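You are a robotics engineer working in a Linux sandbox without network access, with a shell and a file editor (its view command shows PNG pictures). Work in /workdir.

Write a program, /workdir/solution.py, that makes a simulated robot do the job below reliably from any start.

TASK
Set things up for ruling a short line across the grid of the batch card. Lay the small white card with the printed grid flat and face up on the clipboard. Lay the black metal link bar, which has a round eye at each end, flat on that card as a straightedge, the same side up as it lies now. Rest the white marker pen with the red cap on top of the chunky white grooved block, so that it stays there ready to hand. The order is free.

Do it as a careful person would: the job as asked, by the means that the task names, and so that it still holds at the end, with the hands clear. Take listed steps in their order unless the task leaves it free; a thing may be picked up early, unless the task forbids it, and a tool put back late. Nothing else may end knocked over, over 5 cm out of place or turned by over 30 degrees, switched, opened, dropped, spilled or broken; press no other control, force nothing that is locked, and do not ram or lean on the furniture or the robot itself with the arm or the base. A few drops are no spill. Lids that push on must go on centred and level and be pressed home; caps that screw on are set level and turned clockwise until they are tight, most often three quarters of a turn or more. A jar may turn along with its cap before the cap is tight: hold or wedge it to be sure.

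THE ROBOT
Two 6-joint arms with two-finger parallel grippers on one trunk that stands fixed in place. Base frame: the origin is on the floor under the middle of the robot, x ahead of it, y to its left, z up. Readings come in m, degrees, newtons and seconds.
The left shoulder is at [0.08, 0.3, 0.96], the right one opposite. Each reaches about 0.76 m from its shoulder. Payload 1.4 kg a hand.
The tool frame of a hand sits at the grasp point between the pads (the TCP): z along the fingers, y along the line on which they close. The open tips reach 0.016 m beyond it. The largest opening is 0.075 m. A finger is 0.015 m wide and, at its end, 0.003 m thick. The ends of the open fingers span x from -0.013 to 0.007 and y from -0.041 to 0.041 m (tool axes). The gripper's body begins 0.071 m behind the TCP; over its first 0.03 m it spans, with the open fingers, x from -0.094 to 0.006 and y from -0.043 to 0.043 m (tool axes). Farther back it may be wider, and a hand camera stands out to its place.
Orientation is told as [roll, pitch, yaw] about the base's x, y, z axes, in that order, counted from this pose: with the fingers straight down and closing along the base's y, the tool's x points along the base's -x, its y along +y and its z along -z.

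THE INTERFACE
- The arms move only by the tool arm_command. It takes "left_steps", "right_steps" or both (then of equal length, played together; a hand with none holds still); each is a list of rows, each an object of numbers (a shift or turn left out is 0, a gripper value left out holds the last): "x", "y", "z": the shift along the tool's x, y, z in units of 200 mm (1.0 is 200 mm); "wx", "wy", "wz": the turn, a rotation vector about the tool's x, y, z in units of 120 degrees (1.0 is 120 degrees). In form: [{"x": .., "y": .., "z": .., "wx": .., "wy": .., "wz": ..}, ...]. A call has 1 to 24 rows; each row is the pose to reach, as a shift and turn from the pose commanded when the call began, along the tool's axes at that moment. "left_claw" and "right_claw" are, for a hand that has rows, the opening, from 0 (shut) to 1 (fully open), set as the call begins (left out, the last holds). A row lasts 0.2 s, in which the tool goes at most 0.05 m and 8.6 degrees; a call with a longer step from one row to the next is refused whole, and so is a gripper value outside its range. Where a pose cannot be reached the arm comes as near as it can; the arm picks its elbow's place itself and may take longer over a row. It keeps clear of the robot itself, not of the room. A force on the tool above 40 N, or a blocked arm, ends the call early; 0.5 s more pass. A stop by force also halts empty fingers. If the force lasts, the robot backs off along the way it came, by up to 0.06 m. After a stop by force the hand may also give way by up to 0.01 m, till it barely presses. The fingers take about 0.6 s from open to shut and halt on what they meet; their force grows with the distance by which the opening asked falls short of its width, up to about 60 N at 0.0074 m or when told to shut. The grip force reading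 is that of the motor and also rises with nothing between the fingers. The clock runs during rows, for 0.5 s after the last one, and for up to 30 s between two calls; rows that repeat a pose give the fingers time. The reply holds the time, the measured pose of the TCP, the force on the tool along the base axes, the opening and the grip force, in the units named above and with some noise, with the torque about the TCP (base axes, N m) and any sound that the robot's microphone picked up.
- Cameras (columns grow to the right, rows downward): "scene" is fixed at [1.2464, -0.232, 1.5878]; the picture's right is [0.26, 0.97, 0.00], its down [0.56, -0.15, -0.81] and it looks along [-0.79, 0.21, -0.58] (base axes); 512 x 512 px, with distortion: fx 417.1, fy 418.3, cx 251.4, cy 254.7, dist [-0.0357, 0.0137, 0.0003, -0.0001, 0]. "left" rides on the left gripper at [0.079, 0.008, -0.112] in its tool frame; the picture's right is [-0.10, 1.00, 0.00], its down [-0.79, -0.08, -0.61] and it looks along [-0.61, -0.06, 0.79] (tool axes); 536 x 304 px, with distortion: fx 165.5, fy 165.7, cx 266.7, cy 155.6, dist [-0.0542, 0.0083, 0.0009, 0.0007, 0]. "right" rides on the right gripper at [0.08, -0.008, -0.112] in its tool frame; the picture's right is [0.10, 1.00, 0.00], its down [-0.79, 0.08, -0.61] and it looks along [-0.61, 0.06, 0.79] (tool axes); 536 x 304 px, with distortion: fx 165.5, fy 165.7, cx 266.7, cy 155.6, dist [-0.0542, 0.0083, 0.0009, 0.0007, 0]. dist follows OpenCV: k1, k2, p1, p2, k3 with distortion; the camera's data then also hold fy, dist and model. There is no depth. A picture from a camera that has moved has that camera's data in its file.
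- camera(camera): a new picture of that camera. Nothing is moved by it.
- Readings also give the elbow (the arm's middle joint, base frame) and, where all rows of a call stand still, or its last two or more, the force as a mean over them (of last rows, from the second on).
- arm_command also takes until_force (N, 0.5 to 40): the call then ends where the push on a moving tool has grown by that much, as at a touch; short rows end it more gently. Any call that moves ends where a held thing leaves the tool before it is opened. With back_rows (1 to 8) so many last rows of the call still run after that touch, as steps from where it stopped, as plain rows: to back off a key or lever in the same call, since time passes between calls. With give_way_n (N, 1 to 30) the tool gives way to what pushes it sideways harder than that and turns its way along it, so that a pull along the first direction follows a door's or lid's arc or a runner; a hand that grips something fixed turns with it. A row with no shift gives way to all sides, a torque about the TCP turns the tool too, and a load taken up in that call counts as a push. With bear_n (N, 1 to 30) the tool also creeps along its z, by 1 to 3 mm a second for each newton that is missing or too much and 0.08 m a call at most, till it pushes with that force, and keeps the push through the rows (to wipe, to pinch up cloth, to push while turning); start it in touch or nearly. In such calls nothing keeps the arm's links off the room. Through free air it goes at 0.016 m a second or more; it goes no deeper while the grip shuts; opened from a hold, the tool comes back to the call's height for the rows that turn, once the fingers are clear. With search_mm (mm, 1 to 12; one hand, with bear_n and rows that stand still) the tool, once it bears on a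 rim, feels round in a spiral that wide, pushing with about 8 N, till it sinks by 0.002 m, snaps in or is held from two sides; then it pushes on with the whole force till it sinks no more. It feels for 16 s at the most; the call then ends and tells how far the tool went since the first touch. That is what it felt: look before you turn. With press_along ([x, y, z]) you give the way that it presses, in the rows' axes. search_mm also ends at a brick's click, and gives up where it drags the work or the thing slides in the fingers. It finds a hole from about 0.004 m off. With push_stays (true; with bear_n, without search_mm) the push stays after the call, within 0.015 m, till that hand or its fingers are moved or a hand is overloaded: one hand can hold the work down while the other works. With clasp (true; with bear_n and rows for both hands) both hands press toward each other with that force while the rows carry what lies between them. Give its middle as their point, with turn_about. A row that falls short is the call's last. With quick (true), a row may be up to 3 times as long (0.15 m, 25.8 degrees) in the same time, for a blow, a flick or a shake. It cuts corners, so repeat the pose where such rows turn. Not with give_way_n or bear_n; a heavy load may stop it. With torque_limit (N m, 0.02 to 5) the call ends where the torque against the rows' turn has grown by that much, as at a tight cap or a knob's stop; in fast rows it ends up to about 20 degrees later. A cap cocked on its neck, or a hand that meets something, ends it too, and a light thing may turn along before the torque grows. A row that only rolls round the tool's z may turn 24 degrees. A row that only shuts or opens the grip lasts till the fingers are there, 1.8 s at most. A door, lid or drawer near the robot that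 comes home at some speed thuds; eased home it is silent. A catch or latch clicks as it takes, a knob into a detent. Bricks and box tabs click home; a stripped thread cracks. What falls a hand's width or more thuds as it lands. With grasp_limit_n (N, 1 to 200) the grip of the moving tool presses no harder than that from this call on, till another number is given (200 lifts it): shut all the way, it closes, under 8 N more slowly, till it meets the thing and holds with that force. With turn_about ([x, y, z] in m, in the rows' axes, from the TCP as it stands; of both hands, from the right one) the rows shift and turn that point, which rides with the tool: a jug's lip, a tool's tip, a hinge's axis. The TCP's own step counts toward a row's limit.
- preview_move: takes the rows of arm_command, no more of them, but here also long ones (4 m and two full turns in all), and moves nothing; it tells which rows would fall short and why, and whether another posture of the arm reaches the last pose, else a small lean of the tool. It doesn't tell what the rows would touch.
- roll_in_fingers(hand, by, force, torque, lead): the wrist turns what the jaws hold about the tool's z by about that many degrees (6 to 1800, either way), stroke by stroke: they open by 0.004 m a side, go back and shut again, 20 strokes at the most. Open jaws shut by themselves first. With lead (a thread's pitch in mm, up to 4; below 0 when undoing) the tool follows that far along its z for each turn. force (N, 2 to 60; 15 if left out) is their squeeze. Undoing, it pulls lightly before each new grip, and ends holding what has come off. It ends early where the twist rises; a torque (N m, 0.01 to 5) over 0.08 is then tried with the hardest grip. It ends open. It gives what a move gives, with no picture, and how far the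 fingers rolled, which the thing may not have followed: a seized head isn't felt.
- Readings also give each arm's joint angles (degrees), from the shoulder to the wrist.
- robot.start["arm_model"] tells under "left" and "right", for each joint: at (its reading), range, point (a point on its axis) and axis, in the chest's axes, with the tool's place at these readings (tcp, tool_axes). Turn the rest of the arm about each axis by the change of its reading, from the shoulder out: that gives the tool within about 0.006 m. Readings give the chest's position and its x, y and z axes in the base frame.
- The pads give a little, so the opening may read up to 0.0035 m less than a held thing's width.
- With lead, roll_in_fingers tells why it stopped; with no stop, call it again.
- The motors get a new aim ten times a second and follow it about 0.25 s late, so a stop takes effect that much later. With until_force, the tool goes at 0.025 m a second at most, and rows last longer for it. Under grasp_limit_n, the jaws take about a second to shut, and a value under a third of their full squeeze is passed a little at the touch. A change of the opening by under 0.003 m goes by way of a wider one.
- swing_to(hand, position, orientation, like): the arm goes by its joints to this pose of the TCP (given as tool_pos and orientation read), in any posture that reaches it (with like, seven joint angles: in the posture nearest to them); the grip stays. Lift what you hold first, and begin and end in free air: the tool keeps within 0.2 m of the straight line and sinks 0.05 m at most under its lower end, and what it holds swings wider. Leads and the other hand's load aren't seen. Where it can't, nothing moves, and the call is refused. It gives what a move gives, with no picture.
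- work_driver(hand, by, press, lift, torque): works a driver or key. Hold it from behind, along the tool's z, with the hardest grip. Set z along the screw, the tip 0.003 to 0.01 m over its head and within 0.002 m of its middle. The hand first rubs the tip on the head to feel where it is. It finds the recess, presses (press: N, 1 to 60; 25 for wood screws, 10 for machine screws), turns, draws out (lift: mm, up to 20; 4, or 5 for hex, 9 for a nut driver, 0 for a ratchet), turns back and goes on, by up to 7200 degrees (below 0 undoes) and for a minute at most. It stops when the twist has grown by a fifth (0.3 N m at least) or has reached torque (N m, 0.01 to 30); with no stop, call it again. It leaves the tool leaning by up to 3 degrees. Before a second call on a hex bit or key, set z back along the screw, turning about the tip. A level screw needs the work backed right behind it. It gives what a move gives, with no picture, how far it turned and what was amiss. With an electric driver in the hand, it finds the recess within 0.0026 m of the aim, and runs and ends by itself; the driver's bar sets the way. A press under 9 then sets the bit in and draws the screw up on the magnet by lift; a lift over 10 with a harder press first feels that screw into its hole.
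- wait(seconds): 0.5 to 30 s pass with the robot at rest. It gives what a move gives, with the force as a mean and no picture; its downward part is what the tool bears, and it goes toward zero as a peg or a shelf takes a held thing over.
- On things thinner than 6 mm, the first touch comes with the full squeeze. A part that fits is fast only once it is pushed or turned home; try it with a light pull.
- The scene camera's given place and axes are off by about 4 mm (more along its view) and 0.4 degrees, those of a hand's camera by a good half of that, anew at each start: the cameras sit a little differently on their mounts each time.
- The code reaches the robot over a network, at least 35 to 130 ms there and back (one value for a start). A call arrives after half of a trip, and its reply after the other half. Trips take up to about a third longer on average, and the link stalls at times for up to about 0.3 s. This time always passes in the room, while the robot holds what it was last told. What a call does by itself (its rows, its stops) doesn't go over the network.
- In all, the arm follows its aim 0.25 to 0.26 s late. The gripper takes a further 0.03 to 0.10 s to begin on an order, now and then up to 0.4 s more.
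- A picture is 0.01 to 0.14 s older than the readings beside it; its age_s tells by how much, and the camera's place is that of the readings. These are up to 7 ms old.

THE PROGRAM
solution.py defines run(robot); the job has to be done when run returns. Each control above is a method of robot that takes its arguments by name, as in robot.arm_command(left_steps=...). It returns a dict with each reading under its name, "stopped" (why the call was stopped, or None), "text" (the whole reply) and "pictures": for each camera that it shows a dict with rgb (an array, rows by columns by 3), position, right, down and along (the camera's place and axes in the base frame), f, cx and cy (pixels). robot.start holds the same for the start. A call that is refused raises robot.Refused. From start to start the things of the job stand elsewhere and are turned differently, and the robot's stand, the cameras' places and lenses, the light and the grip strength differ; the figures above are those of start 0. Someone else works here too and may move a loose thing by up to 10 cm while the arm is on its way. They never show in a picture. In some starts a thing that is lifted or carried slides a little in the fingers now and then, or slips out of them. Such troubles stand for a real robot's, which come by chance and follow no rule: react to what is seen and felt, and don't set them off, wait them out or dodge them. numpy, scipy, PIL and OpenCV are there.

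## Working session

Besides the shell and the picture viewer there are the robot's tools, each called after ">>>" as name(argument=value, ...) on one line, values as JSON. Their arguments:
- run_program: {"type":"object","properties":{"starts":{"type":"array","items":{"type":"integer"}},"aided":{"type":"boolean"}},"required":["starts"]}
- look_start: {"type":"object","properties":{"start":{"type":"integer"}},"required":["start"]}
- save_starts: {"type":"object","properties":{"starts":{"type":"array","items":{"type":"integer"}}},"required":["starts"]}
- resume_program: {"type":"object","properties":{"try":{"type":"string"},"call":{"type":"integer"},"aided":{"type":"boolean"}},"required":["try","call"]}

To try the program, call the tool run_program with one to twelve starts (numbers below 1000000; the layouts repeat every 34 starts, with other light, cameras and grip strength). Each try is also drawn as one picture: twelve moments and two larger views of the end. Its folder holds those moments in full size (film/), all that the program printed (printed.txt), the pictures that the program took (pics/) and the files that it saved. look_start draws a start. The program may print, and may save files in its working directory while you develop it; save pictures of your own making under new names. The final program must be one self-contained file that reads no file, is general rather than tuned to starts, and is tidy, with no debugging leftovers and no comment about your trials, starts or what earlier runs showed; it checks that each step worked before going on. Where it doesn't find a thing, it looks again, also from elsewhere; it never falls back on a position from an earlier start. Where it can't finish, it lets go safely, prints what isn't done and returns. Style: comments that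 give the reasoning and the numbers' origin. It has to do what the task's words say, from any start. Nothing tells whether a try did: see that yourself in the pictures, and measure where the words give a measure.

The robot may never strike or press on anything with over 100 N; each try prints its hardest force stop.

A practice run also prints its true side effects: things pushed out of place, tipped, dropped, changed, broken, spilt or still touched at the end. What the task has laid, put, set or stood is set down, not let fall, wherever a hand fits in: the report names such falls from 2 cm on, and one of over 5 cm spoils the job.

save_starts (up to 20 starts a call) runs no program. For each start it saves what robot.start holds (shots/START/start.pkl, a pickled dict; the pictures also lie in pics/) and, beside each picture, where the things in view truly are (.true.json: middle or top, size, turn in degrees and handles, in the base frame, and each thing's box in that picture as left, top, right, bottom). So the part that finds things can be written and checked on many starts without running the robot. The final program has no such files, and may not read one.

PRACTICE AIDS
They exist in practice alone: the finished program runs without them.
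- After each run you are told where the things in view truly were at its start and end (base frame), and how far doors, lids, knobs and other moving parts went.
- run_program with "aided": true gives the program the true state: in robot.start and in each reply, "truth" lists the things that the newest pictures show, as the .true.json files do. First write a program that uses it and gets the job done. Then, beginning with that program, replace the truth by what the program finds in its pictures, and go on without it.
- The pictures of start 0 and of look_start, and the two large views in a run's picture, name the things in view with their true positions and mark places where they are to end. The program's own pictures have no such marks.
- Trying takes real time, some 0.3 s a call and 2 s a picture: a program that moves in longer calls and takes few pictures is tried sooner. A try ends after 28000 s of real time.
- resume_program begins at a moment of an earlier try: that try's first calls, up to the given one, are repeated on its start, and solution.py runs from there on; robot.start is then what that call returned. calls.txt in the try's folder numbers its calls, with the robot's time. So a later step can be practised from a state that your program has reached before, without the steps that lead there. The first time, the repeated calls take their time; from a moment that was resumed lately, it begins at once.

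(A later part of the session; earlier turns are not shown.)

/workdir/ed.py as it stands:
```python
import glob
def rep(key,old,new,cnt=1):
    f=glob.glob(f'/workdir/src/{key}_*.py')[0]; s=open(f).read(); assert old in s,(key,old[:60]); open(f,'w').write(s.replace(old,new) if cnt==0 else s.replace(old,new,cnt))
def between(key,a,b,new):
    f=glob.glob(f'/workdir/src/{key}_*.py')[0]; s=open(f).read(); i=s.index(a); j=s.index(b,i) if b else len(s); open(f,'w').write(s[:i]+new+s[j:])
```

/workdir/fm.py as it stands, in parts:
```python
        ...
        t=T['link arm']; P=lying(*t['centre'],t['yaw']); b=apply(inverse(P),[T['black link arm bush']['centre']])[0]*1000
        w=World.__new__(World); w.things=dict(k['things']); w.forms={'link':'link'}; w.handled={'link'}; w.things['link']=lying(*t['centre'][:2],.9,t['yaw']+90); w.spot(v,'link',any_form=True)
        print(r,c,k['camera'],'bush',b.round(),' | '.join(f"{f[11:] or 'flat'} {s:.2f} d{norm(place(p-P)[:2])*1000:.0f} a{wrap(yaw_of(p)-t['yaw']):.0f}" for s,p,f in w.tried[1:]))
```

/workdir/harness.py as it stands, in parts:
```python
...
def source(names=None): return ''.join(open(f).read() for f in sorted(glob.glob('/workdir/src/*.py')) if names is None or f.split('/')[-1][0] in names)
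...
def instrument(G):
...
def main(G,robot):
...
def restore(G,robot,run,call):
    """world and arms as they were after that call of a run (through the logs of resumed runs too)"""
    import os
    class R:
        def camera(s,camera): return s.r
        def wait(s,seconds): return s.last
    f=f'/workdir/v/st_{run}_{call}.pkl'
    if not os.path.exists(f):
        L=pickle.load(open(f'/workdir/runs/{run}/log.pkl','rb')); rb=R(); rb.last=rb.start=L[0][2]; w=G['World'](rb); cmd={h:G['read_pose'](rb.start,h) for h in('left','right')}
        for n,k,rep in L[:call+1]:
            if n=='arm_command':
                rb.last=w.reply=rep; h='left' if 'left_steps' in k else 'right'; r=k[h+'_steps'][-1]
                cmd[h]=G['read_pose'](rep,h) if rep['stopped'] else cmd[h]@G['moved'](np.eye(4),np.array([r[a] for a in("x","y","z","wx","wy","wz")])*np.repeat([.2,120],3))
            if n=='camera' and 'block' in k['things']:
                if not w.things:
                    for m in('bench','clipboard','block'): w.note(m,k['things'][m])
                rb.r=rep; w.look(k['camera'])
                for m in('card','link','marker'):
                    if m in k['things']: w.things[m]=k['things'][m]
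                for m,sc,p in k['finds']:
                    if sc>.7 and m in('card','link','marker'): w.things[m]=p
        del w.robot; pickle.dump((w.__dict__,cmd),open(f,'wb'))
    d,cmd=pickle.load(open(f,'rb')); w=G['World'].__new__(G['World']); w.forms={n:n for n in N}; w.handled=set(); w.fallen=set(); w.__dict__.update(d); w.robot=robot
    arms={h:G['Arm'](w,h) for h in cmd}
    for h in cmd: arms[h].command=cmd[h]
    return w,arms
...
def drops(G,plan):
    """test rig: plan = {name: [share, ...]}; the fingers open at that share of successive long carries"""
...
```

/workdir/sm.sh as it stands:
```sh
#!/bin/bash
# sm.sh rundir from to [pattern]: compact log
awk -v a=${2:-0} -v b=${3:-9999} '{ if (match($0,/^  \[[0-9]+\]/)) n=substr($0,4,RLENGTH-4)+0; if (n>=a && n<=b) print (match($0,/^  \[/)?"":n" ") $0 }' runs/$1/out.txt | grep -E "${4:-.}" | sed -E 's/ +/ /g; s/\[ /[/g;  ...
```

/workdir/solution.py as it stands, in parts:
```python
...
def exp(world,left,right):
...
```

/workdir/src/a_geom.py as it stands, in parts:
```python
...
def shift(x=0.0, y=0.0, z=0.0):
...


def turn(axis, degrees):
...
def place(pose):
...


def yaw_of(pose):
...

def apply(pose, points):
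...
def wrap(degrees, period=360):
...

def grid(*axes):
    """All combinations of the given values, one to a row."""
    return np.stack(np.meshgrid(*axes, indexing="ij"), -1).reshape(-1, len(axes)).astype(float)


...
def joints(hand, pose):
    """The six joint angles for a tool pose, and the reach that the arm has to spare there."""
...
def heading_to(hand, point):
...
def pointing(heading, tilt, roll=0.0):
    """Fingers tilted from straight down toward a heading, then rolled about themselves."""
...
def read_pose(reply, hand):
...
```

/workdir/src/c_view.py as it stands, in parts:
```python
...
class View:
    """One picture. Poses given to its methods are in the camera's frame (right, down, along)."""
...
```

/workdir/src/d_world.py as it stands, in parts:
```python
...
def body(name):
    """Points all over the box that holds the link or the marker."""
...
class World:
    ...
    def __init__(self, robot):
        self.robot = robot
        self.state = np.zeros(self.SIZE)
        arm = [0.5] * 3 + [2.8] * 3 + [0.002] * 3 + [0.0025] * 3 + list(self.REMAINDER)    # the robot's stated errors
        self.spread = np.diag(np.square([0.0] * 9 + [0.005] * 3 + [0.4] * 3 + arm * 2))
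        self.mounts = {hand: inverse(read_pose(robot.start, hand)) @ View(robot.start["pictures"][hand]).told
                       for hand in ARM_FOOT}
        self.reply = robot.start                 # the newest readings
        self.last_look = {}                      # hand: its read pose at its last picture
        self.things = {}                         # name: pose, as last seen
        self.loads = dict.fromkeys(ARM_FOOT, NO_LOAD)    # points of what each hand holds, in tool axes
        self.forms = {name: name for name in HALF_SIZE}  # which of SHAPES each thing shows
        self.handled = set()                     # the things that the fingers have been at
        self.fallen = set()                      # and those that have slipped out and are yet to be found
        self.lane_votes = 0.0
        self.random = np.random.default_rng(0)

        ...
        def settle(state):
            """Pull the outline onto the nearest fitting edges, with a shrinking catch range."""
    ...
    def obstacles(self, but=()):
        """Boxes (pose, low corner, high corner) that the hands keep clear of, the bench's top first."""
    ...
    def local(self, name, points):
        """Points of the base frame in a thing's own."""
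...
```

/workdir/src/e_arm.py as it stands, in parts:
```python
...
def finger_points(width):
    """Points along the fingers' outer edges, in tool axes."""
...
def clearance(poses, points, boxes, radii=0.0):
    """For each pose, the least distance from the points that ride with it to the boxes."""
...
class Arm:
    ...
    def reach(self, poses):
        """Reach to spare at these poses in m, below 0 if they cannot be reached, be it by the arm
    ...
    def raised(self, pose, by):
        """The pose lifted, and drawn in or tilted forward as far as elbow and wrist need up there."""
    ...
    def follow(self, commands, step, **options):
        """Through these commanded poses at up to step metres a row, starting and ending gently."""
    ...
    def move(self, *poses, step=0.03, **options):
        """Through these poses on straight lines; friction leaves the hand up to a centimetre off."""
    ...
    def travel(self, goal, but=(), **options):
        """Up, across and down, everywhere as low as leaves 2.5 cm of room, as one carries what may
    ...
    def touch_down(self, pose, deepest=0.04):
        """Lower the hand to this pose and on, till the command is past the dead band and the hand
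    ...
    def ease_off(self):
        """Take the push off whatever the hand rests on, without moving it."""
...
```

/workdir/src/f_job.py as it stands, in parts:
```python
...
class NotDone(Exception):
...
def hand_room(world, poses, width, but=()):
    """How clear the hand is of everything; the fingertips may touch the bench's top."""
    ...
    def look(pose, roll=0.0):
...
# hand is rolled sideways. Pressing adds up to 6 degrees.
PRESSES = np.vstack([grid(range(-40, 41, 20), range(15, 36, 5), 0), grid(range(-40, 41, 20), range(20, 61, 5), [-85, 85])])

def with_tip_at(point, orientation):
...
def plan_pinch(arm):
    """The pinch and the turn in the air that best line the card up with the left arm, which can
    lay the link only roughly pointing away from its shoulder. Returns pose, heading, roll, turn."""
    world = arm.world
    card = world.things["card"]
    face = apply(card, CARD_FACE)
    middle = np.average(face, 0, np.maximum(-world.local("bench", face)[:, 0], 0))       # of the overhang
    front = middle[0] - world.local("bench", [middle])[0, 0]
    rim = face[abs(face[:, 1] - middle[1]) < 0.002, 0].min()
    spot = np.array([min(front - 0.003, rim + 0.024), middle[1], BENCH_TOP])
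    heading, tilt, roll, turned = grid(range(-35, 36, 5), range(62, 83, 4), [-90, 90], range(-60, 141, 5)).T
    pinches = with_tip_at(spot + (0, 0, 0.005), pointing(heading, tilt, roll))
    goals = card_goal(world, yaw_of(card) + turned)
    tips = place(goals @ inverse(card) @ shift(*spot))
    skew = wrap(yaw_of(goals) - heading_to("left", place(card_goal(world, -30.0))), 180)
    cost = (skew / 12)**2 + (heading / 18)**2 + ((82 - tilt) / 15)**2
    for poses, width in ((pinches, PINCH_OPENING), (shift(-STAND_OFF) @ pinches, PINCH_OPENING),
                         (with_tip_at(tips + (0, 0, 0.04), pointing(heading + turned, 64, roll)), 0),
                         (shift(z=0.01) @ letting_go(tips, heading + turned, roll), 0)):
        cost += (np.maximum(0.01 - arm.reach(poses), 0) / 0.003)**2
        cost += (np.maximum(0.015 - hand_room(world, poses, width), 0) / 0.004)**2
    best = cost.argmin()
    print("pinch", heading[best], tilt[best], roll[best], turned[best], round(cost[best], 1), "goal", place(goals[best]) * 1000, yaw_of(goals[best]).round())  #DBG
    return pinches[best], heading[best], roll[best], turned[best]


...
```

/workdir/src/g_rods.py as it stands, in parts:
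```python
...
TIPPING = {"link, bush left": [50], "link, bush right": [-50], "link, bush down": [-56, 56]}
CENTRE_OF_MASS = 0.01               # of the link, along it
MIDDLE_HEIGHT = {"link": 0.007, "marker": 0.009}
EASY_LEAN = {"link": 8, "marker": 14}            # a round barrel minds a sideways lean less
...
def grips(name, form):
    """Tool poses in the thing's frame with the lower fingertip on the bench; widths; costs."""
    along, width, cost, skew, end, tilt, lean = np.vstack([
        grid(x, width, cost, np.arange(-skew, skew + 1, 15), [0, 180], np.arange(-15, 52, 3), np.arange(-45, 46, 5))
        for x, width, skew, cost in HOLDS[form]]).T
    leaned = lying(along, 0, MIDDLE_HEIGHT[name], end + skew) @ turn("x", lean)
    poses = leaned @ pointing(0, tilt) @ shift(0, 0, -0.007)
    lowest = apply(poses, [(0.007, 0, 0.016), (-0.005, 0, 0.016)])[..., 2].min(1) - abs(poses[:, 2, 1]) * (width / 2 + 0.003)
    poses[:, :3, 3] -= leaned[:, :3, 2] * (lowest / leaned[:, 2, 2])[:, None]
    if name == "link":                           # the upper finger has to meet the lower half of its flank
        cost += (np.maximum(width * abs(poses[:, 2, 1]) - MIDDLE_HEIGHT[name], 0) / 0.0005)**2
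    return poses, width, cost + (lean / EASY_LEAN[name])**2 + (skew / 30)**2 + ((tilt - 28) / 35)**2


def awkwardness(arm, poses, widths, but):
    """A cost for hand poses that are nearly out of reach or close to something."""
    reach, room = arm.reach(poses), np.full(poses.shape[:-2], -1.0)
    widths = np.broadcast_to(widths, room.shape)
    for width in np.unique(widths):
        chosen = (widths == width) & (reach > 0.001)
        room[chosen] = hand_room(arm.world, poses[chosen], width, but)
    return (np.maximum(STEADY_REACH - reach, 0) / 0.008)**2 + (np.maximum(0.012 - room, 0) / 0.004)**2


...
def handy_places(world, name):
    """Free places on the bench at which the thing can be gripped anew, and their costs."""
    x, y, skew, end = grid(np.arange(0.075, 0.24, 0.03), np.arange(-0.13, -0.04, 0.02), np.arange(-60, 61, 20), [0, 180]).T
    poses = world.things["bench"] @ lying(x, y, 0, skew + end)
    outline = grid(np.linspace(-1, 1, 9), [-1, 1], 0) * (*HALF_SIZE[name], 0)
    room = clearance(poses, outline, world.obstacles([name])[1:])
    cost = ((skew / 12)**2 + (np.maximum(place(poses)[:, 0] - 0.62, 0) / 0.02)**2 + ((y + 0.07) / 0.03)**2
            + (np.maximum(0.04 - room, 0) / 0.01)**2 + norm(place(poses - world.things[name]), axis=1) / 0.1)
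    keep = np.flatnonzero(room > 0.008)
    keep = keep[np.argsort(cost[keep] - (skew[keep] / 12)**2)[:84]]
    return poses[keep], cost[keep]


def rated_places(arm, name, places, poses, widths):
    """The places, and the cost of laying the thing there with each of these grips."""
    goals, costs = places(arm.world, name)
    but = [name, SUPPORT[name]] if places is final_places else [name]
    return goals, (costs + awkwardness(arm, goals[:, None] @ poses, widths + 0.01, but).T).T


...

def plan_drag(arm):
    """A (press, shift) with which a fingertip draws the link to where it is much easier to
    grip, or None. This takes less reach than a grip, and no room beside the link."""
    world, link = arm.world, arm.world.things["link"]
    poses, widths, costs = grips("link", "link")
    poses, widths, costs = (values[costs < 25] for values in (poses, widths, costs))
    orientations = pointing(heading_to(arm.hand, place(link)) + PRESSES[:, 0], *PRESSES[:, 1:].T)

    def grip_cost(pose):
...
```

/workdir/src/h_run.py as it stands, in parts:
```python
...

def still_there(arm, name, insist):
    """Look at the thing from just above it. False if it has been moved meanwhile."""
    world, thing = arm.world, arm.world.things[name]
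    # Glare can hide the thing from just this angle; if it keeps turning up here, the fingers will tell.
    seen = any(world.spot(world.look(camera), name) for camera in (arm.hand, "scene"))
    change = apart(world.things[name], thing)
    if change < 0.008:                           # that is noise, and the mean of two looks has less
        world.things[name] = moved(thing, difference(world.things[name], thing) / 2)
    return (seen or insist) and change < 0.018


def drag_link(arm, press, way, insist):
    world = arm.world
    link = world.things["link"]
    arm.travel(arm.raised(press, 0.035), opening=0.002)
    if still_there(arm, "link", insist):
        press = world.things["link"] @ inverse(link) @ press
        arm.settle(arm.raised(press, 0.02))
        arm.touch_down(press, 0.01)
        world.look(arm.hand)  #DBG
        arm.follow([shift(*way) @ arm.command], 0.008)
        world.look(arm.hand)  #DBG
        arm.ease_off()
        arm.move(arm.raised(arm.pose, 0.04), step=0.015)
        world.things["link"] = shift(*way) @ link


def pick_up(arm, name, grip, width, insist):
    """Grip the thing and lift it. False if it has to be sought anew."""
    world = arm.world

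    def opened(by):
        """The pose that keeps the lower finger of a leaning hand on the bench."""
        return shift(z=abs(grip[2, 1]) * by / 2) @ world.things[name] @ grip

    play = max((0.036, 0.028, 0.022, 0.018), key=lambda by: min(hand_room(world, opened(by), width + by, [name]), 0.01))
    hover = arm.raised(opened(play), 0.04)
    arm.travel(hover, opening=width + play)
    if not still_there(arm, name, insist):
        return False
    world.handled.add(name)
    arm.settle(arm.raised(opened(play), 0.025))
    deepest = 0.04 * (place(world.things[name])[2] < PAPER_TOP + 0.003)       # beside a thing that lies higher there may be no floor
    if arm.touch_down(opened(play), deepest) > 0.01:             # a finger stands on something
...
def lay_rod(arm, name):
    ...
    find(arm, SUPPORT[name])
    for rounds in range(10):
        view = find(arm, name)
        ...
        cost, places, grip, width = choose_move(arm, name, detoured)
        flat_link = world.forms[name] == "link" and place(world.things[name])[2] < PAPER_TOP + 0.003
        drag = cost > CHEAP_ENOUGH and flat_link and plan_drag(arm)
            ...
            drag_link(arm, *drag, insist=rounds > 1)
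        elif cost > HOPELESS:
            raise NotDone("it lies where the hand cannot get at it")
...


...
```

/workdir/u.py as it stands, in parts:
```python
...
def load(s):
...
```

```bash
cd /workdir && ls runs/032_start44/film; ./sm.sh 032_start44 60 200 'pick |TRUE|stop|take|drag_link n|touch_down n3' | cut -c1-110; cat > t.py <<'E'
from harness import *
exec(source())
L=pickle.load(open('runs/032_start44/log.pkl','rb')); n,k,rep=L[14]; v=View(rep['pictures']['left']); R=read_pose(L[13][2],'left'); T=k['pose']@inverse(inverse(R)@v.told)
print(place(T)*1e3, joints('left',R)[0], L[13][2]['left_elbow'])
B=k['things']['block']; print(place(B)*1e3)
print((apply(T,HAND_BALLS[:,:3])*1e3)[[12,13,16,17,20,21,22]])
E
python t.py
```

```text
00_289s.png
01_305s.png
02_340s.png
03_359s.png
04_378s.png
05_424s.png
06_449s.png
07_502s.png
08_530s.png
09_558s.png
10_621s.png
11_647s.png
60 TRUE block=[0.597, 0.281, 0.935] y179 t0
60 TRUE link=[0.747, 0.385, 0.907] y91 t0
60 TRUE marker=[0.6, 0.295, 0.969] y-1 t18
65 pick link 160 final_places [-15 13 20] 45 24.0
73 TRUE link=[0.75, 0.385, 0.907] y90 t0
 [74] 521s exp/drag_link n22 [647 401 911] lead [-1 1 5] 0 F [6 2 0] w 2 0 
81 pick link 174 final_places [-19 13 20] -45 12.0
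 [86] 547s drag_link/touch_down n3 [739 399 928] lead [0 -2 -7] 0 F [-11 -1 1] w 1 0 
 [92] 555s exp/drag_link n16 [659 401 921] lead [-9 -3 -13] 3 F [8 1 0] w 1 0 
94 TRUE block=[0.595, 0.278, 0.935] y178 t0
94 TRUE link=[0.668, 0.384, 0.907] y92 t0
94 TRUE marker=[0.598, 0.292, 0.969] y-2 t18
99 pick link 24 final_places [-45 5 18] 15 51.0
 [104] 578s drag_link/touch_down n3 [664 404 937] lead [-1 0 -10] 1 F [0 1 2] w 2 0 
109 TRUE link=[0.669, 0.385, 0.907] y90 t0
 [110] 587s exp/drag_link n16 [580 402 923] lead [-12 0 -11] 3 F [6 1 2] w 2 0 
112 TRUE link=[0.59, 0.387, 0.907] y96 t0
117 pick link 8 final_places [0 4 20] 20 36.0
 [129] 617s pick_up/touch_down n3 [584 387 925] lead [0 -2 -4] 0 F [-6 -2 -1] w 24 0 
 [133] 621s pick_up/take/grip n4 [586 387 920] lead [-1 -3 -13] 1 F [2 2 4] w 21 13 
137 TRUE link=[0.602, 0.068, 0.941] y145 t15
 [142] 635s set_down/touch_down n3 [606 56 933] lead [-4 0 -8] 1 F [5 -2 3] w 19 8 
146 TRUE link=[0.612, 0.061, 0.918] y146 t15
151 TRUE link=[0.612, 0.061, 0.914] y146 t0
[763.6 395.  952.1] [  9.5  60.6  49.7   9.8 -21.1  94.2] [0.3057, 0.3392, 1.0907]
[596.2 281.4 900. ]
[[ 658.9  332.6  958. ]
 [ 641.4  337.1  966.6]
 [ 691.9  329.9 1026.4]
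 [ 674.4  334.4 1035. ]
 [ 640.4  381.4 1011. ]
 [ 605.4  390.4 1028.2]
 [ 570.5  399.4 1045.4]]
```

View /workdir/runs/032_start44/film.png

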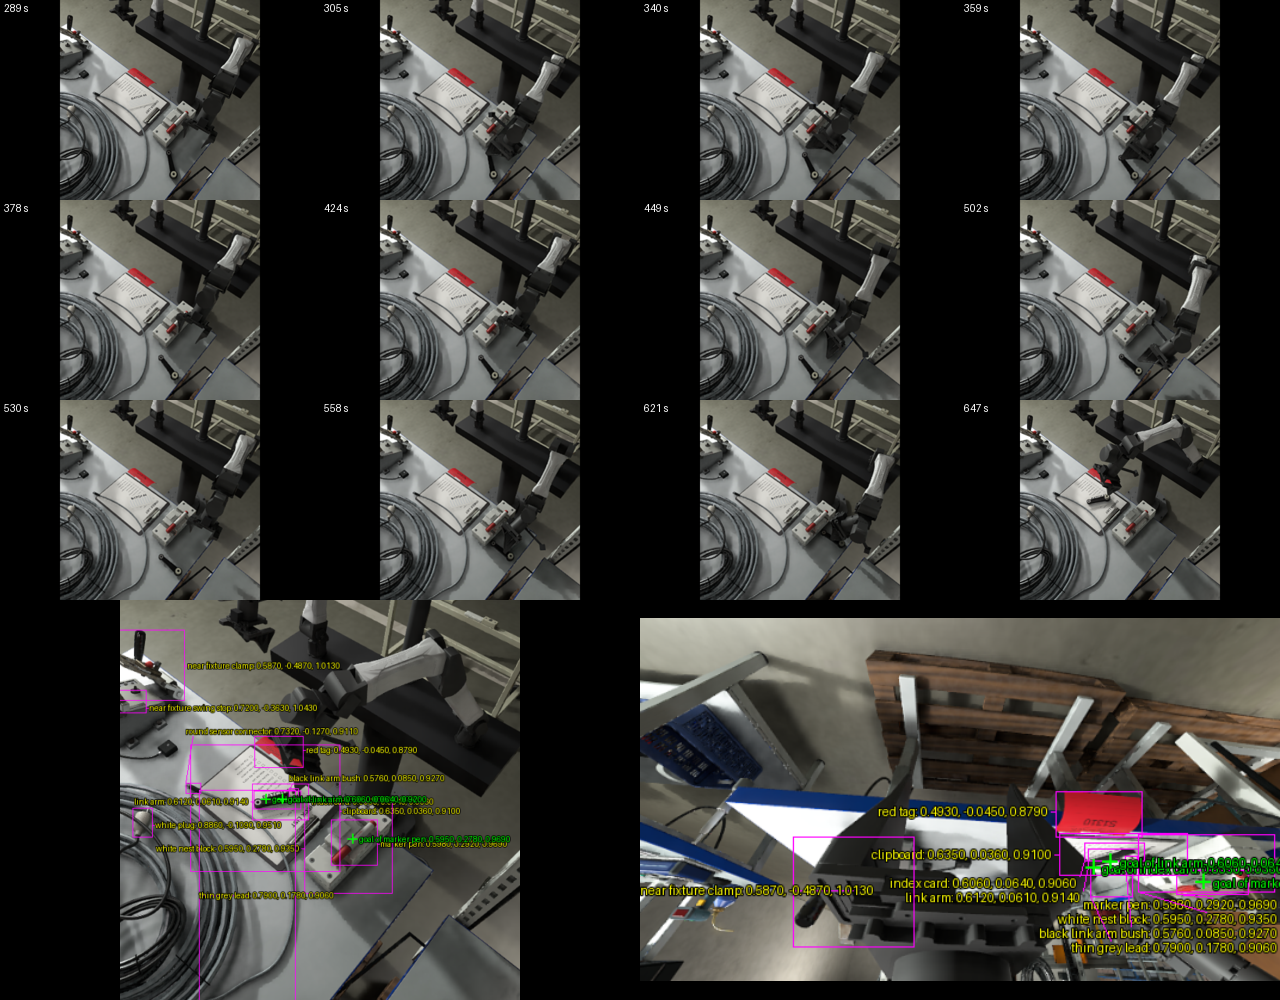

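```bash
cd /workdir && cat > e.py <<'E'
from ed import *
rep('g','''    return (np.maximum(STEADY_REACH - reach, 0) / 0.008)**2 + (np.maximum(0.012 - room, 0) / 0.004)**2
''','''    # The hand's place is known to about 4 mm, so less room than that is a likely touch.
    return lack(reach, STEADY_REACH, 0.008) + lack(room, 0.012, 0.004) + lack(room, 0.004, 0.0012)
''')
rep('a','''def grid(*axes):''','''def lack(value, wanted, unit):
    """A cost for falling short of what is wanted: 1 at one unit short, 4 at two."""
    return (np.maximum(wanted - value, 0) / unit)**2


def grid(*axes):''')
rep('f','''        cost += (np.maximum(0.01 - arm.reach(poses), 0) / 0.003)**2
        cost += (np.maximum(0.015 - hand_room(world, poses, width), 0) / 0.004)**2
''','''        cost += lack(arm.reach(poses), 0.01, 0.003) + lack(hand_room(world, poses, width), 0.015, 0.004)
''')
rep('g','(np.maximum(width * abs(poses[:, 2, 1]) - MIDDLE_HEIGHT[name], 0) / 0.0005)**2','lack(MIDDLE_HEIGHT[name], width * abs(poses[:, 2, 1]), 0.0005)')
between('g','    cost = ((skew / 12)**2 + (np.maximum','def rated_places','''    cost = (lack(0.62, place(poses)[:, 0], 0.02) + ((y + 0.07) / 0.03)**2 + lack(room, 0.04, 0.01)
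            + norm(place(poses - world.things[name]), axis=1) / 0.1)
    keep = np.flatnonzero(room > 0.008)
    keep = keep[np.argsort(cost[keep])[:84]]     # the six best spots, in all their turns
    return poses[keep], cost[keep] + (skew[keep] / 12)**2


''')
between('g','def plan_drag',None,'''def plan_drag(arm, name):
    """A (press, shift) with which a fingertip draws the thing to where it is much easier to
    grip, or None. This takes less reach than a grip, and hardly any room beside the thing."""
    world, thing = arm.world, arm.world.things[name]
    poses, widths, costs = grips(name, world.forms[name])
    poses, widths, costs = (values[costs < 25] for values in (poses, widths, costs))
    orientations = pointing(heading_to(arm.hand, place(thing)) + PRESSES[:, 0], *PRESSES[:, 1:].T)
    flat = world.forms[name] == "link"

    def grip_cost(pose):
        return (costs + awkwardness(arm, pose @ poses, widths + 0.018, [name])).min()

    least, best = min(grip_cost(thing) - 6, HOPELESS), None
    for lever, course, length in grid([0.005, 0.053], range(75, 286, 15), [0.04, 0.09]):
        # Drawn so far from its centre of mass, a rod with a sliding radius of 4 cm trails like a cart.
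        along, askew = CENTRE_OF_MASS - lever, np.radians(wrap(yaw_of(thing) - course - 180))
        ahead, gone = turn("z", course)[:3, 0], np.linspace(0, length, 6)
        swing = 2 * np.arctan(np.tan(askew / 2) * np.exp(-gone * lever / (lever**2 + 0.04**2))) - askew
        stroke = shift(*np.outer(ahead, gone))
        track = stroke @ thing @ shift(along) @ turn("z", np.degrees(swing)) @ shift(-along)
        on_bench = (world.local("bench", place(track))[-1, :2] * (1, -1)).min() > 0.04
        free = clearance(track[2:], body(name), world.obstacles([name])[1:]).min() > 0
        # The finger presses on a flat top, a little behind the middle line since it creeps ahead.
        # What has no flat top can only be pushed broadside on, from behind its ridge.
        if not (on_bench and free and (flat or abs(np.sin(askew)) > 0.7)):
            continue
        presses = with_tip_at(place(thing @ shift(along, 0, 0.014)) - ahead * (0.005 if flat else 0.009), orientations)
        cost = awkwardness(arm, stroke[:, None] @ presses, 0, [name]).max(0) + abs(PRESSES).sum(1) / 100
        cost += grip_cost(track[-1]) + flat * lack(clearance(presses, finger_points(0), [(thing, *BUSH)]), 0.01, 0.001)
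        if cost.min() < least:
            least, best = cost.min(), (presses[cost.argmin()], stroke[-1])
            print("  drag", along, course, length, round(least, 1), PRESSES[cost.argmin()], place(track[-1]) * 1000, yaw_of(track[-1]).round())  #DBG
    return best

''')
rep('g','CENTRE_OF_MASS = 0.01               # of the link, along it\n','CENTRE_OF_MASS = 0.008                           # toward the big eye or the cap\nBUSH = (0.031, -0.012, 0), (0.055, 0.012, 0.026)         # it sits loose in the link, so it is not pressed on\n')
between('h','def drag_link(','def pick_up','''def drag(arm, name, press, stroke, insist):
    world, thing = arm.world, arm.world.things[name]
    arm.travel(arm.raised(press, 0.035), opening=0.002)
    if not still_there(arm, name, insist):
        return
    press = shift(*place(world.things[name] @ inverse(thing) @ press - press)) @ press
    arm.settle(arm.raised(press, 0.02))
    if arm.touch_down(press, 0.01) < 0.01:       # else the hand stands on something higher
        world.look(arm.hand)  #DBG
        arm.follow([stroke @ arm.command], 0.008)
        world.things[name] = stroke @ thing
        world.unsure.add(name)
    arm.ease_off()
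    arm.move(arm.raised(arm.pose, 0.04), step=0.015)


''')
between('h','        flat_link = ','        elif cost > HOPELESS','''        easier = cost > CHEAP_ENOUGH and lies_low(world, name) and plan_drag(arm, name)
        if easier:
            drag(arm, name, *easier, insist=rounds > 1)
''')
rep('h','''deepest = 0.04 * (place(world.things[name])[2] < PAPER_TOP + 0.003)       # beside''','''deepest = 0.04 if lies_low(world, name) else 0               # beside''')
rep('h','def still_there','''def lies_low(world, name):
    """On the bench or the clipboard, not on the block or the clip."""
    return place(world.things[name])[2] < PAPER_TOP + 0.003


def still_there''')
rep('f','range(20, 61, 5), [-85, 85]','range(20, 56, 5), [-85, 85]')
for k in 'df': rep(k,'.fallen','.unsure',0)
rep('d','# and those that have slipped out and are yet to be found','# and those whose place is only guessed, as after a fall')
rep('h','for rounds in range(10):','for rounds in range(14):')
E
python e.py; sed -i 's/w.fallen=/w.unsure=/' harness.py; sed -i "s/w.handled={'link'};/w.handled={'link'}; w.unsure=set();/" fm.py; cat > devdrop.py <<'E'
import sys; sys.path.insert(0,'/workdir')
import harness
open('all.py','w').write(harness.source())
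exec(compile(harness.source(),'all.py','exec')); harness.instrument(globals()); real_run=run
def run(robot):
    g=np.random.default_rng(int(abs(robot.start['pictures']['scene']['f'])*1000))
    harness.drops(globals(),{n:list(g.uniform(.2,.75,c)) for n,c in (('link',2),('marker',2),('card',1))})
    harness.main(globals(),robot)
E
cp devdrop.py solution.py; cat > fin.sh <<'E'
#!/bin/bash
# fin.sh NNN : one line per start
for d in runs/$1_*; do echo "$(basename $d): $(grep -E '^(pick |The |NOT|Noth|Trace|press|pinch)|TEST DROP|left the tool|exp/drag n|rod/drag n|stopped' $d/out.txt | sed -E 's/.*TEST DROP.*/DROP/; s/.*left the tool.*/SLIP/; s/^ *\[([0-9]+)\].*stopped.*/STOP\1/; s/^ *\[([0-9]+)\].*drag n.*/drag\1/; s/^press.*/p/; s/^pinch.*/P/; s/^pick //; s/link, bush //; s/ (f|h)(inal|andy)_places.*/\1/; s/\.[0-9]//; s/The (.).* is on the.*/\1+/; s/^marker /m/; s/^link /l/' | tr '\n' ' ' | cut -c1-330)"; done
E
chmod +x fin.sh
```

```text
(no output)
```

>>> run_program(starts=[47,48,49,50,51,52], aided=true)

```text
start 47: the program ran to its end; ended at 1498 s after 870 calls; force stops 0; side effects: index card was let fall 2 cm into its place; picture: runs/033_start47/film.png
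truly, at the start (base frame, m): index card middle [0.594, -0.314, 0.901], turned 91.0 degrees; clipboard middle [0.636, -0.013, 0.91], turned 2.0 degrees; link arm middle [0.578, 0.375, 0.907], turned 1.0 degrees; marker pen middle [0.685, 0.339, 0.909], turned 68.0 degrees; white nest block middle [0.645, 0.204, 0.935], turned 0.0 degrees; red tag middle [0.493, -0.095, 0.879], turned 0.0 degrees; black link arm bush middle [0.621, 0.376, 0.92], slid to 0.0 (shut 0.0, open 0.01); near fixture clamp middle [0.587, -0.537, 1.013], turned to 31.0 degrees (shut 0.0, open 95.0); round sensor connector middle [0.735, -0.195, 0.907], turned 9.0 degrees; near fixture swing stop middle [0.72, -0.413, 1.043], turned to -90.0 degrees (shut -90.0, open 0.0); thin grey lead middle [0.794, 0.115, 0.906]; sensor lead middle [0.781, -0.5, 0.931]
truly, at the end (base frame, m): index card middle [0.613, -0.02, 0.906], turned 111.0 degrees; clipboard middle [0.637, -0.013, 0.91], turned 2.0 degrees; link arm middle [0.604, 0.337, 0.907], turned 0.0 degrees; marker pen middle [0.644, 0.18, 0.968], turned 0.0 degrees; white nest block middle [0.645, 0.204, 0.935], turned 0.0 degrees; red tag middle [0.493, -0.095, 0.879], turned 0.0 degrees; near fixture clamp middle [0.587, -0.537, 1.013], turned to 31.0 degrees (shut 0.0, open 95.0); black link arm bush middle [0.647, 0.338, 0.92], slid to 0.0 (shut 0.0, open 0.01); near fixture swing stop middle [0.72, -0.413, 1.043], turned to -90.0 degrees (shut -90.0, open 0.0)
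truly, parts that move: black link arm bush slides from 0 (shut) to 10 (open) mm: 0 at the start, 0 to 0 on the way, 0 at the end; near fixture clamp turns from 0 (shut) to 95 (open) degrees: 31 at the start, 31 to 31 on the way, 31 at the end; near fixture swing stop turns from -90 (shut) to 0 (open) degrees: -90 at the start, -90 to -90 on the way, -90 at the end

start 48: the program ran to its end; ended at 763 s after 275 calls; force stops 0; side effects: none; picture: runs/033_start48/film.png
truly, at the start (base frame, m): index card middle [0.554, -0.344, 0.901], turned 141.0 degrees; clipboard middle [0.636, -0.013, 0.91], turned 2.0 degrees; link arm middle [0.569, 0.341, 0.907], turned 95.0 degrees; marker pen middle [0.701, 0.311, 0.909], turned 172.0 degrees; white nest block middle [0.645, 0.204, 0.935], turned 0.0 degrees; black link arm bush middle [0.565, 0.384, 0.92], slid to 0.0 (shut 0.0, open 0.01); near fixture clamp middle [0.587, -0.537, 1.013], turned to 31.0 degrees (shut 0.0, open 95.0); near fixture swing stop middle [0.72, -0.413, 1.043], turned to -90.0 degrees (shut -90.0, open 0.0); purple nutrunner bit middle [0.546, -0.85, 0.889], turned to 0.0 degrees (shut 0.0, open 360.0); red tag middle [0.493, -0.095, 0.879], turned 0.0 degrees; sensor lead middle [0.781, -0.5, 0.931]; thin grey lead middle [0.794, 0.115, 0.906]
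truly, at the end (base frame, m): index card middle [0.6, -0.021, 0.906], turned 112.0 degrees; clipboard middle [0.636, -0.013, 0.91], turned 2.0 degrees; link arm middle [0.57, 0.101, 0.918], turned 92.0 degrees; marker pen middle [0.636, 0.183, 0.968], turned -179.0 degrees; white nest block middle [0.645, 0.206, 0.935], turned 0.0 degrees; red tag middle [0.493, -0.095, 0.879], turned 0.0 degrees; black link arm bush middle [0.561, 0.143, 0.931], slid to 0.0 (shut 0.0, open 0.01); near fixture clamp middle [0.587, -0.537, 1.013], turned to 31.0 degrees (shut 0.0, open 95.0); near fixture swing stop middle [0.72, -0.413, 1.043], turned to -90.0 degrees (shut -90.0, open 0.0)
truly, parts that move: black link arm bush slides from 0 (shut) to 10 (open) mm: 0 at the start, 0 to 0 on the way, 0 at the end; near fixture clamp turns from 0 (shut) to 95 (open) degrees: 31 at the start, 31 to 31 on the way, 31 at the end; near fixture swing stop turns from -90 (shut) to 0 (open) degrees: -90 at the start, -90 to -90 on the way, -90 at the end; purple nutrunner bit turns from 0 (shut) to 360 (open) degrees: 0 at the start, 0 to 0 on the way, 0 at the end

start 49: the program ran to its end; ended at 499 s after 288 calls; force stops 0; side effects: none; picture: runs/033_start49/film.png
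truly, at the start (base frame, m): index card middle [0.519, -0.43, 0.901], turned -30.0 degrees; clipboard middle [0.586, -0.063, 0.91], turned 2.0 degrees; link arm middle [0.527, 0.312, 0.907], turned 171.0 degrees; marker pen middle [0.519, 0.252, 0.909], turned -171.0 degrees; white nest block middle [0.595, 0.154, 0.935], turned 0.0 degrees; black link arm bush middle [0.485, 0.319, 0.92], slid to 0.0 (shut 0.0, open 0.01); near fixture clamp middle [0.537, -0.587, 1.013], turned to 31.0 degrees (shut 0.0, open 95.0); near fixture swing stop middle [0.67, -0.463, 1.043], turned to -90.0 degrees (shut -90.0, open 0.0); red tag middle [0.443, -0.145, 0.879], turned 0.0 degrees; sensor lead middle [0.731, -0.55, 0.931]; thin grey lead middle [0.744, 0.065, 0.906]; round sensor connector middle [0.685, -0.245, 0.907], turned 9.0 degrees
truly, at the end (base frame, m): index card middle [0.539, -0.051, 0.906], turned -63.0 degrees; clipboard middle [0.586, -0.062, 0.91], turned 2.0 degrees; link arm middle [0.535, -0.045, 0.914], turned 124.0 degrees; marker pen middle [0.597, 0.132, 0.969], turned -180.0 degrees; white nest block middle [0.595, 0.154, 0.935], turned 0.0 degrees; red tag middle [0.443, -0.145, 0.879], turned 0.0 degrees; near fixture clamp middle [0.537, -0.587, 1.013], turned to 31.0 degrees (shut 0.0, open 95.0); black link arm bush middle [0.511, -0.009, 0.927], slid to 0.0 (shut 0.0, open 0.01); near fixture swing stop middle [0.67, -0.463, 1.043], turned to -90.0 degrees (shut -90.0, open 0.0); round sensor connector middle [0.685, -0.249, 0.907], turned 7.0 degrees
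truly, parts that move: black link arm bush slides from 0 (shut) to 10 (open) mm: 0 at the start, 0 to 0 on the way, 0 at the end; near fixture clamp turns from 0 (shut) to 95 (open) degrees: 31 at the start, 31 to 31 on the way, 31 at the end; near fixture swing stop turns from -90 (shut) to 0 (open) degrees: -90 at the start, -90 to -90 on the way, -90 at the end

start 50: the program ran to its end; ended at 388 s after 223 calls; force stops 0; side effects: none; picture: runs/033_start50/film.png
truly, at the start (base frame, m): index card middle [0.518, -0.308, 0.901], turned 78.0 degrees; clipboard middle [0.586, -0.013, 0.91], turned 2.0 degrees; link arm middle [0.541, 0.374, 0.907], turned 168.0 degrees; marker pen middle [0.57, 0.3, 0.909], turned 0.0 degrees; white nest block middle [0.586, 0.219, 0.935], turned -178.0 degrees; black link arm bush middle [0.499, 0.384, 0.92], slid to 0.0 (shut 0.0, open 0.01); near fixture clamp middle [0.537, -0.537, 1.013], turned to 31.0 degrees (shut 0.0, open 95.0); red tag middle [0.443, -0.095, 0.879], turned 0.0 degrees; near fixture swing stop middle [0.67, -0.413, 1.043], turned to -90.0 degrees (shut -90.0, open 0.0); sensor lead middle [0.731, -0.5, 0.931]
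truly, at the end (base frame, m): index card middle [0.559, 0.01, 0.906], turned 148.0 degrees; clipboard middle [0.585, -0.014, 0.91], turned 2.0 degrees; link arm middle [0.56, 0.009, 0.914], turned 150.0 degrees; marker pen middle [0.584, 0.235, 0.969], turned 2.0 degrees; white nest block middle [0.586, 0.218, 0.935], turned -178.0 degrees; red tag middle [0.443, -0.095, 0.879], turned 0.0 degrees; near fixture clamp middle [0.537, -0.537, 1.013], turned to 31.0 degrees (shut 0.0, open 95.0); black link arm bush middle [0.523, 0.031, 0.927], slid to 0.0 (shut 0.0, open 0.01); near fixture swing stop middle [0.67, -0.413, 1.043], turned to -90.0 degrees (shut -90.0, open 0.0); round sensor connector middle [0.68, -0.181, 0.911], turned 7.0 degrees
truly, parts that move: black link arm bush slides from 0 (shut) to 10 (open) mm: 0 at the start, 0 to 0 on the way, 0 at the end; near fixture clamp turns from 0 (shut) to 95 (open) degrees: 31 at the start, 31 to 31 on the way, 31 at the end; near fixture swing stop turns from -90 (shut) to 0 (open) degrees: -90 at the start, -90 to -90 on the way, -90 at the end

start 51: the program ran to its end; ended at 607 s after 275 calls; force stops 0; side effects: lead plug was pushed out of place; card doesn't lie flat; picture: runs/033_start51/film.png
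truly, at the start (base frame, m): index card middle [0.569, -0.389, 0.901], turned 96.0 degrees; clipboard middle [0.636, -0.013, 0.91], turned 2.0 degrees; link arm middle [0.744, 0.388, 0.907], turned 176.0 degrees; marker pen middle [0.697, 0.307, 0.909], turned 166.0 degrees; white nest block middle [0.645, 0.204, 0.935], turned 0.0 degrees; near fixture clamp middle [0.587, -0.537, 1.013], turned to 31.0 degrees (shut 0.0, open 95.0); black link arm bush middle [0.701, 0.39, 0.92], slid to 0.0 (shut 0.0, open 0.01); purple nutrunner bit middle [0.546, -0.85, 0.889], turned to 0.0 degrees (shut 0.0, open 360.0); near fixture swing stop middle [0.72, -0.413, 1.043], turned to -90.0 degrees (shut -90.0, open 0.0); red tag middle [0.493, -0.095, 0.879], turned 0.0 degrees; sensor lead middle [0.781, -0.5, 0.931]; thin grey lead middle [0.794, 0.115, 0.906]
truly, at the end (base frame, m): index card middle [0.633, -0.092, 0.92], turned 135.0 degrees; clipboard middle [0.636, -0.012, 0.91], turned 2.0 degrees; link arm middle [0.744, 0.388, 0.907], turned 176.0 degrees; marker pen middle [0.648, 0.184, 0.969], turned -180.0 degrees; white nest block middle [0.645, 0.204, 0.935], turned 0.0 degrees; red tag middle [0.493, -0.095, 0.879], turned 0.0 degrees; near fixture clamp middle [0.587, -0.537, 1.013], turned to 31.0 degrees (shut 0.0, open 95.0); round sensor connector middle [0.662, -0.197, 0.908], turned -8.0 degrees; black link arm bush middle [0.701, 0.39, 0.92], slid to 0.0 (shut 0.0, open 0.01); near fixture swing stop middle [0.72, -0.413, 1.043], turned to -90.0 degrees (shut -90.0, open 0.0)
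truly, parts that move: near fixture clamp turns from 0 (shut) to 95 (open) degrees: 31 at the start, 31 to 31 on the way, 31 at the end; black link arm bush slides from 0 (shut) to 10 (open) mm: 0 at the start, 0 to 0 on the way, 0 at the end; purple nutrunner bit turns from 0 (shut) to 360 (open) degrees: 0 at the start, 0 to 0 on the way, 0 at the end; near fixture swing stop turns from -90 (shut) to 0 (open) degrees: -90 at the start, -90 to -90 on the way, -90 at the end

start 52: the program ran to its end; ended at 737 s after 301 calls; force stops 0; side effects: marker on the floor; link was dropped, not set down; marker was dropped, not set down; picture: runs/033_start52/film.png
truly, at the start (base frame, m): index card middle [0.555, -0.358, 0.901], turned 174.0 degrees; clipboard middle [0.636, -0.012, 0.91], turned 2.0 degrees; link arm middle [0.69, 0.377, 0.907], turned -168.0 degrees; marker pen middle [0.596, 0.358, 0.909], turned -90.0 degrees; white nest block middle [0.584, 0.218, 0.935], turned 2.0 degrees; near fixture clamp middle [0.587, -0.537, 1.013], turned to 31.0 degrees (shut 0.0, open 95.0); black link arm bush middle [0.648, 0.368, 0.92], slid to 0.0 (shut 0.0, open 0.01); near fixture swing stop middle [0.72, -0.413, 1.043], turned to -90.0 degrees (shut -90.0, open 0.0); red tag middle [0.493, -0.095, 0.879], turned 0.0 degrees; purple nutrunner bit middle [0.546, -0.85, 0.889], turned to 0.0 degrees (shut 0.0, open 360.0); sensor lead middle [0.781, -0.5, 0.931]
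truly, at the end (base frame, m): index card middle [0.613, 0.016, 0.906], turned 170.0 degrees; clipboard middle [0.633, -0.012, 0.91], turned 3.0 degrees; link arm middle [0.628, 0.158, 0.91], turned -179.0 degrees; marker pen middle [0.314, 0.338, 0.008], turned -26.0 degrees; white nest block middle [0.584, 0.218, 0.935], turned 2.0 degrees; red tag middle [0.493, -0.095, 0.879], turned 0.0 degrees; black link arm bush middle [0.584, 0.16, 0.922], slid to 0.0 (shut 0.0, open 0.01); near fixture clamp middle [0.587, -0.537, 1.013], turned to 31.0 degrees (shut 0.0, open 95.0); near fixture swing stop middle [0.72, -0.413, 1.043], turned to -90.0 degrees (shut -90.0, open 0.0)
truly, parts that move: near fixture clamp turns from 0 (shut) to 95 (open) degrees: 31 at the start, 31 to 31 on the way, 31 at the end; black link arm bush slides from 0 (shut) to 10 (open) mm: 0 at the start, 0 to 0 on the way, 0 at the end; near fixture swing stop turns from -90 (shut) to 0 (open) degrees: -90 at the start, -90 to -90 on the way, -90 at the end; purple nutrunner bit turns from 0 (shut) to 360 (open) degrees: 0 at the start, 0 to 0 on the way, 0 at the end
```

```bash
cd /workdir; ./fin.sh 033
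```

```text
033_start47: p P DROP p p l1f DROP left 12f down 12f down 14f down 17f down 15f down 25f drag189 down 2f down 2f down 2f down 2f l4h l4h DROP l3h m13f DROP m2f DROP m21f l0h SLIP l0h l0h l0h l0h l0h l0h l0h l0h l0h l0h l0h l0h l0h c+ NOT DONE: the link is not on the card: it cannot be got to stay there. m+ 
033_start48: p P DROP p l6f DROP m0f DROP m12f c+ NOT DONE: the link is not on the card: the link cannot be found. m+ 
033_start49: p P DROP p l0f l0f DROP down 5f down 1f m0f DROP m0f DROP m0f l0f c+ l+ m+ 
033_start50: p P DROP p P l0f DROP l5f m0f c+ l+ m+ 
033_start51: p P DROP p p p p p p p p p p p p m0f NOT DONE: the card is not on the clipboard: it cannot be got to lie flat there. NOT DONE: the link is not on the card: the card is not in its place. NOT DONE: the marker is not on the block: the block cannot be found. 
033_start52: p P DROP p P m5f DROP m3f m1f DROP l0f DROP c+ NOT DONE: the marker is not on the block: the marker cannot be found. NOT DONE: the link is not on the card: the link cannot be found. 
```

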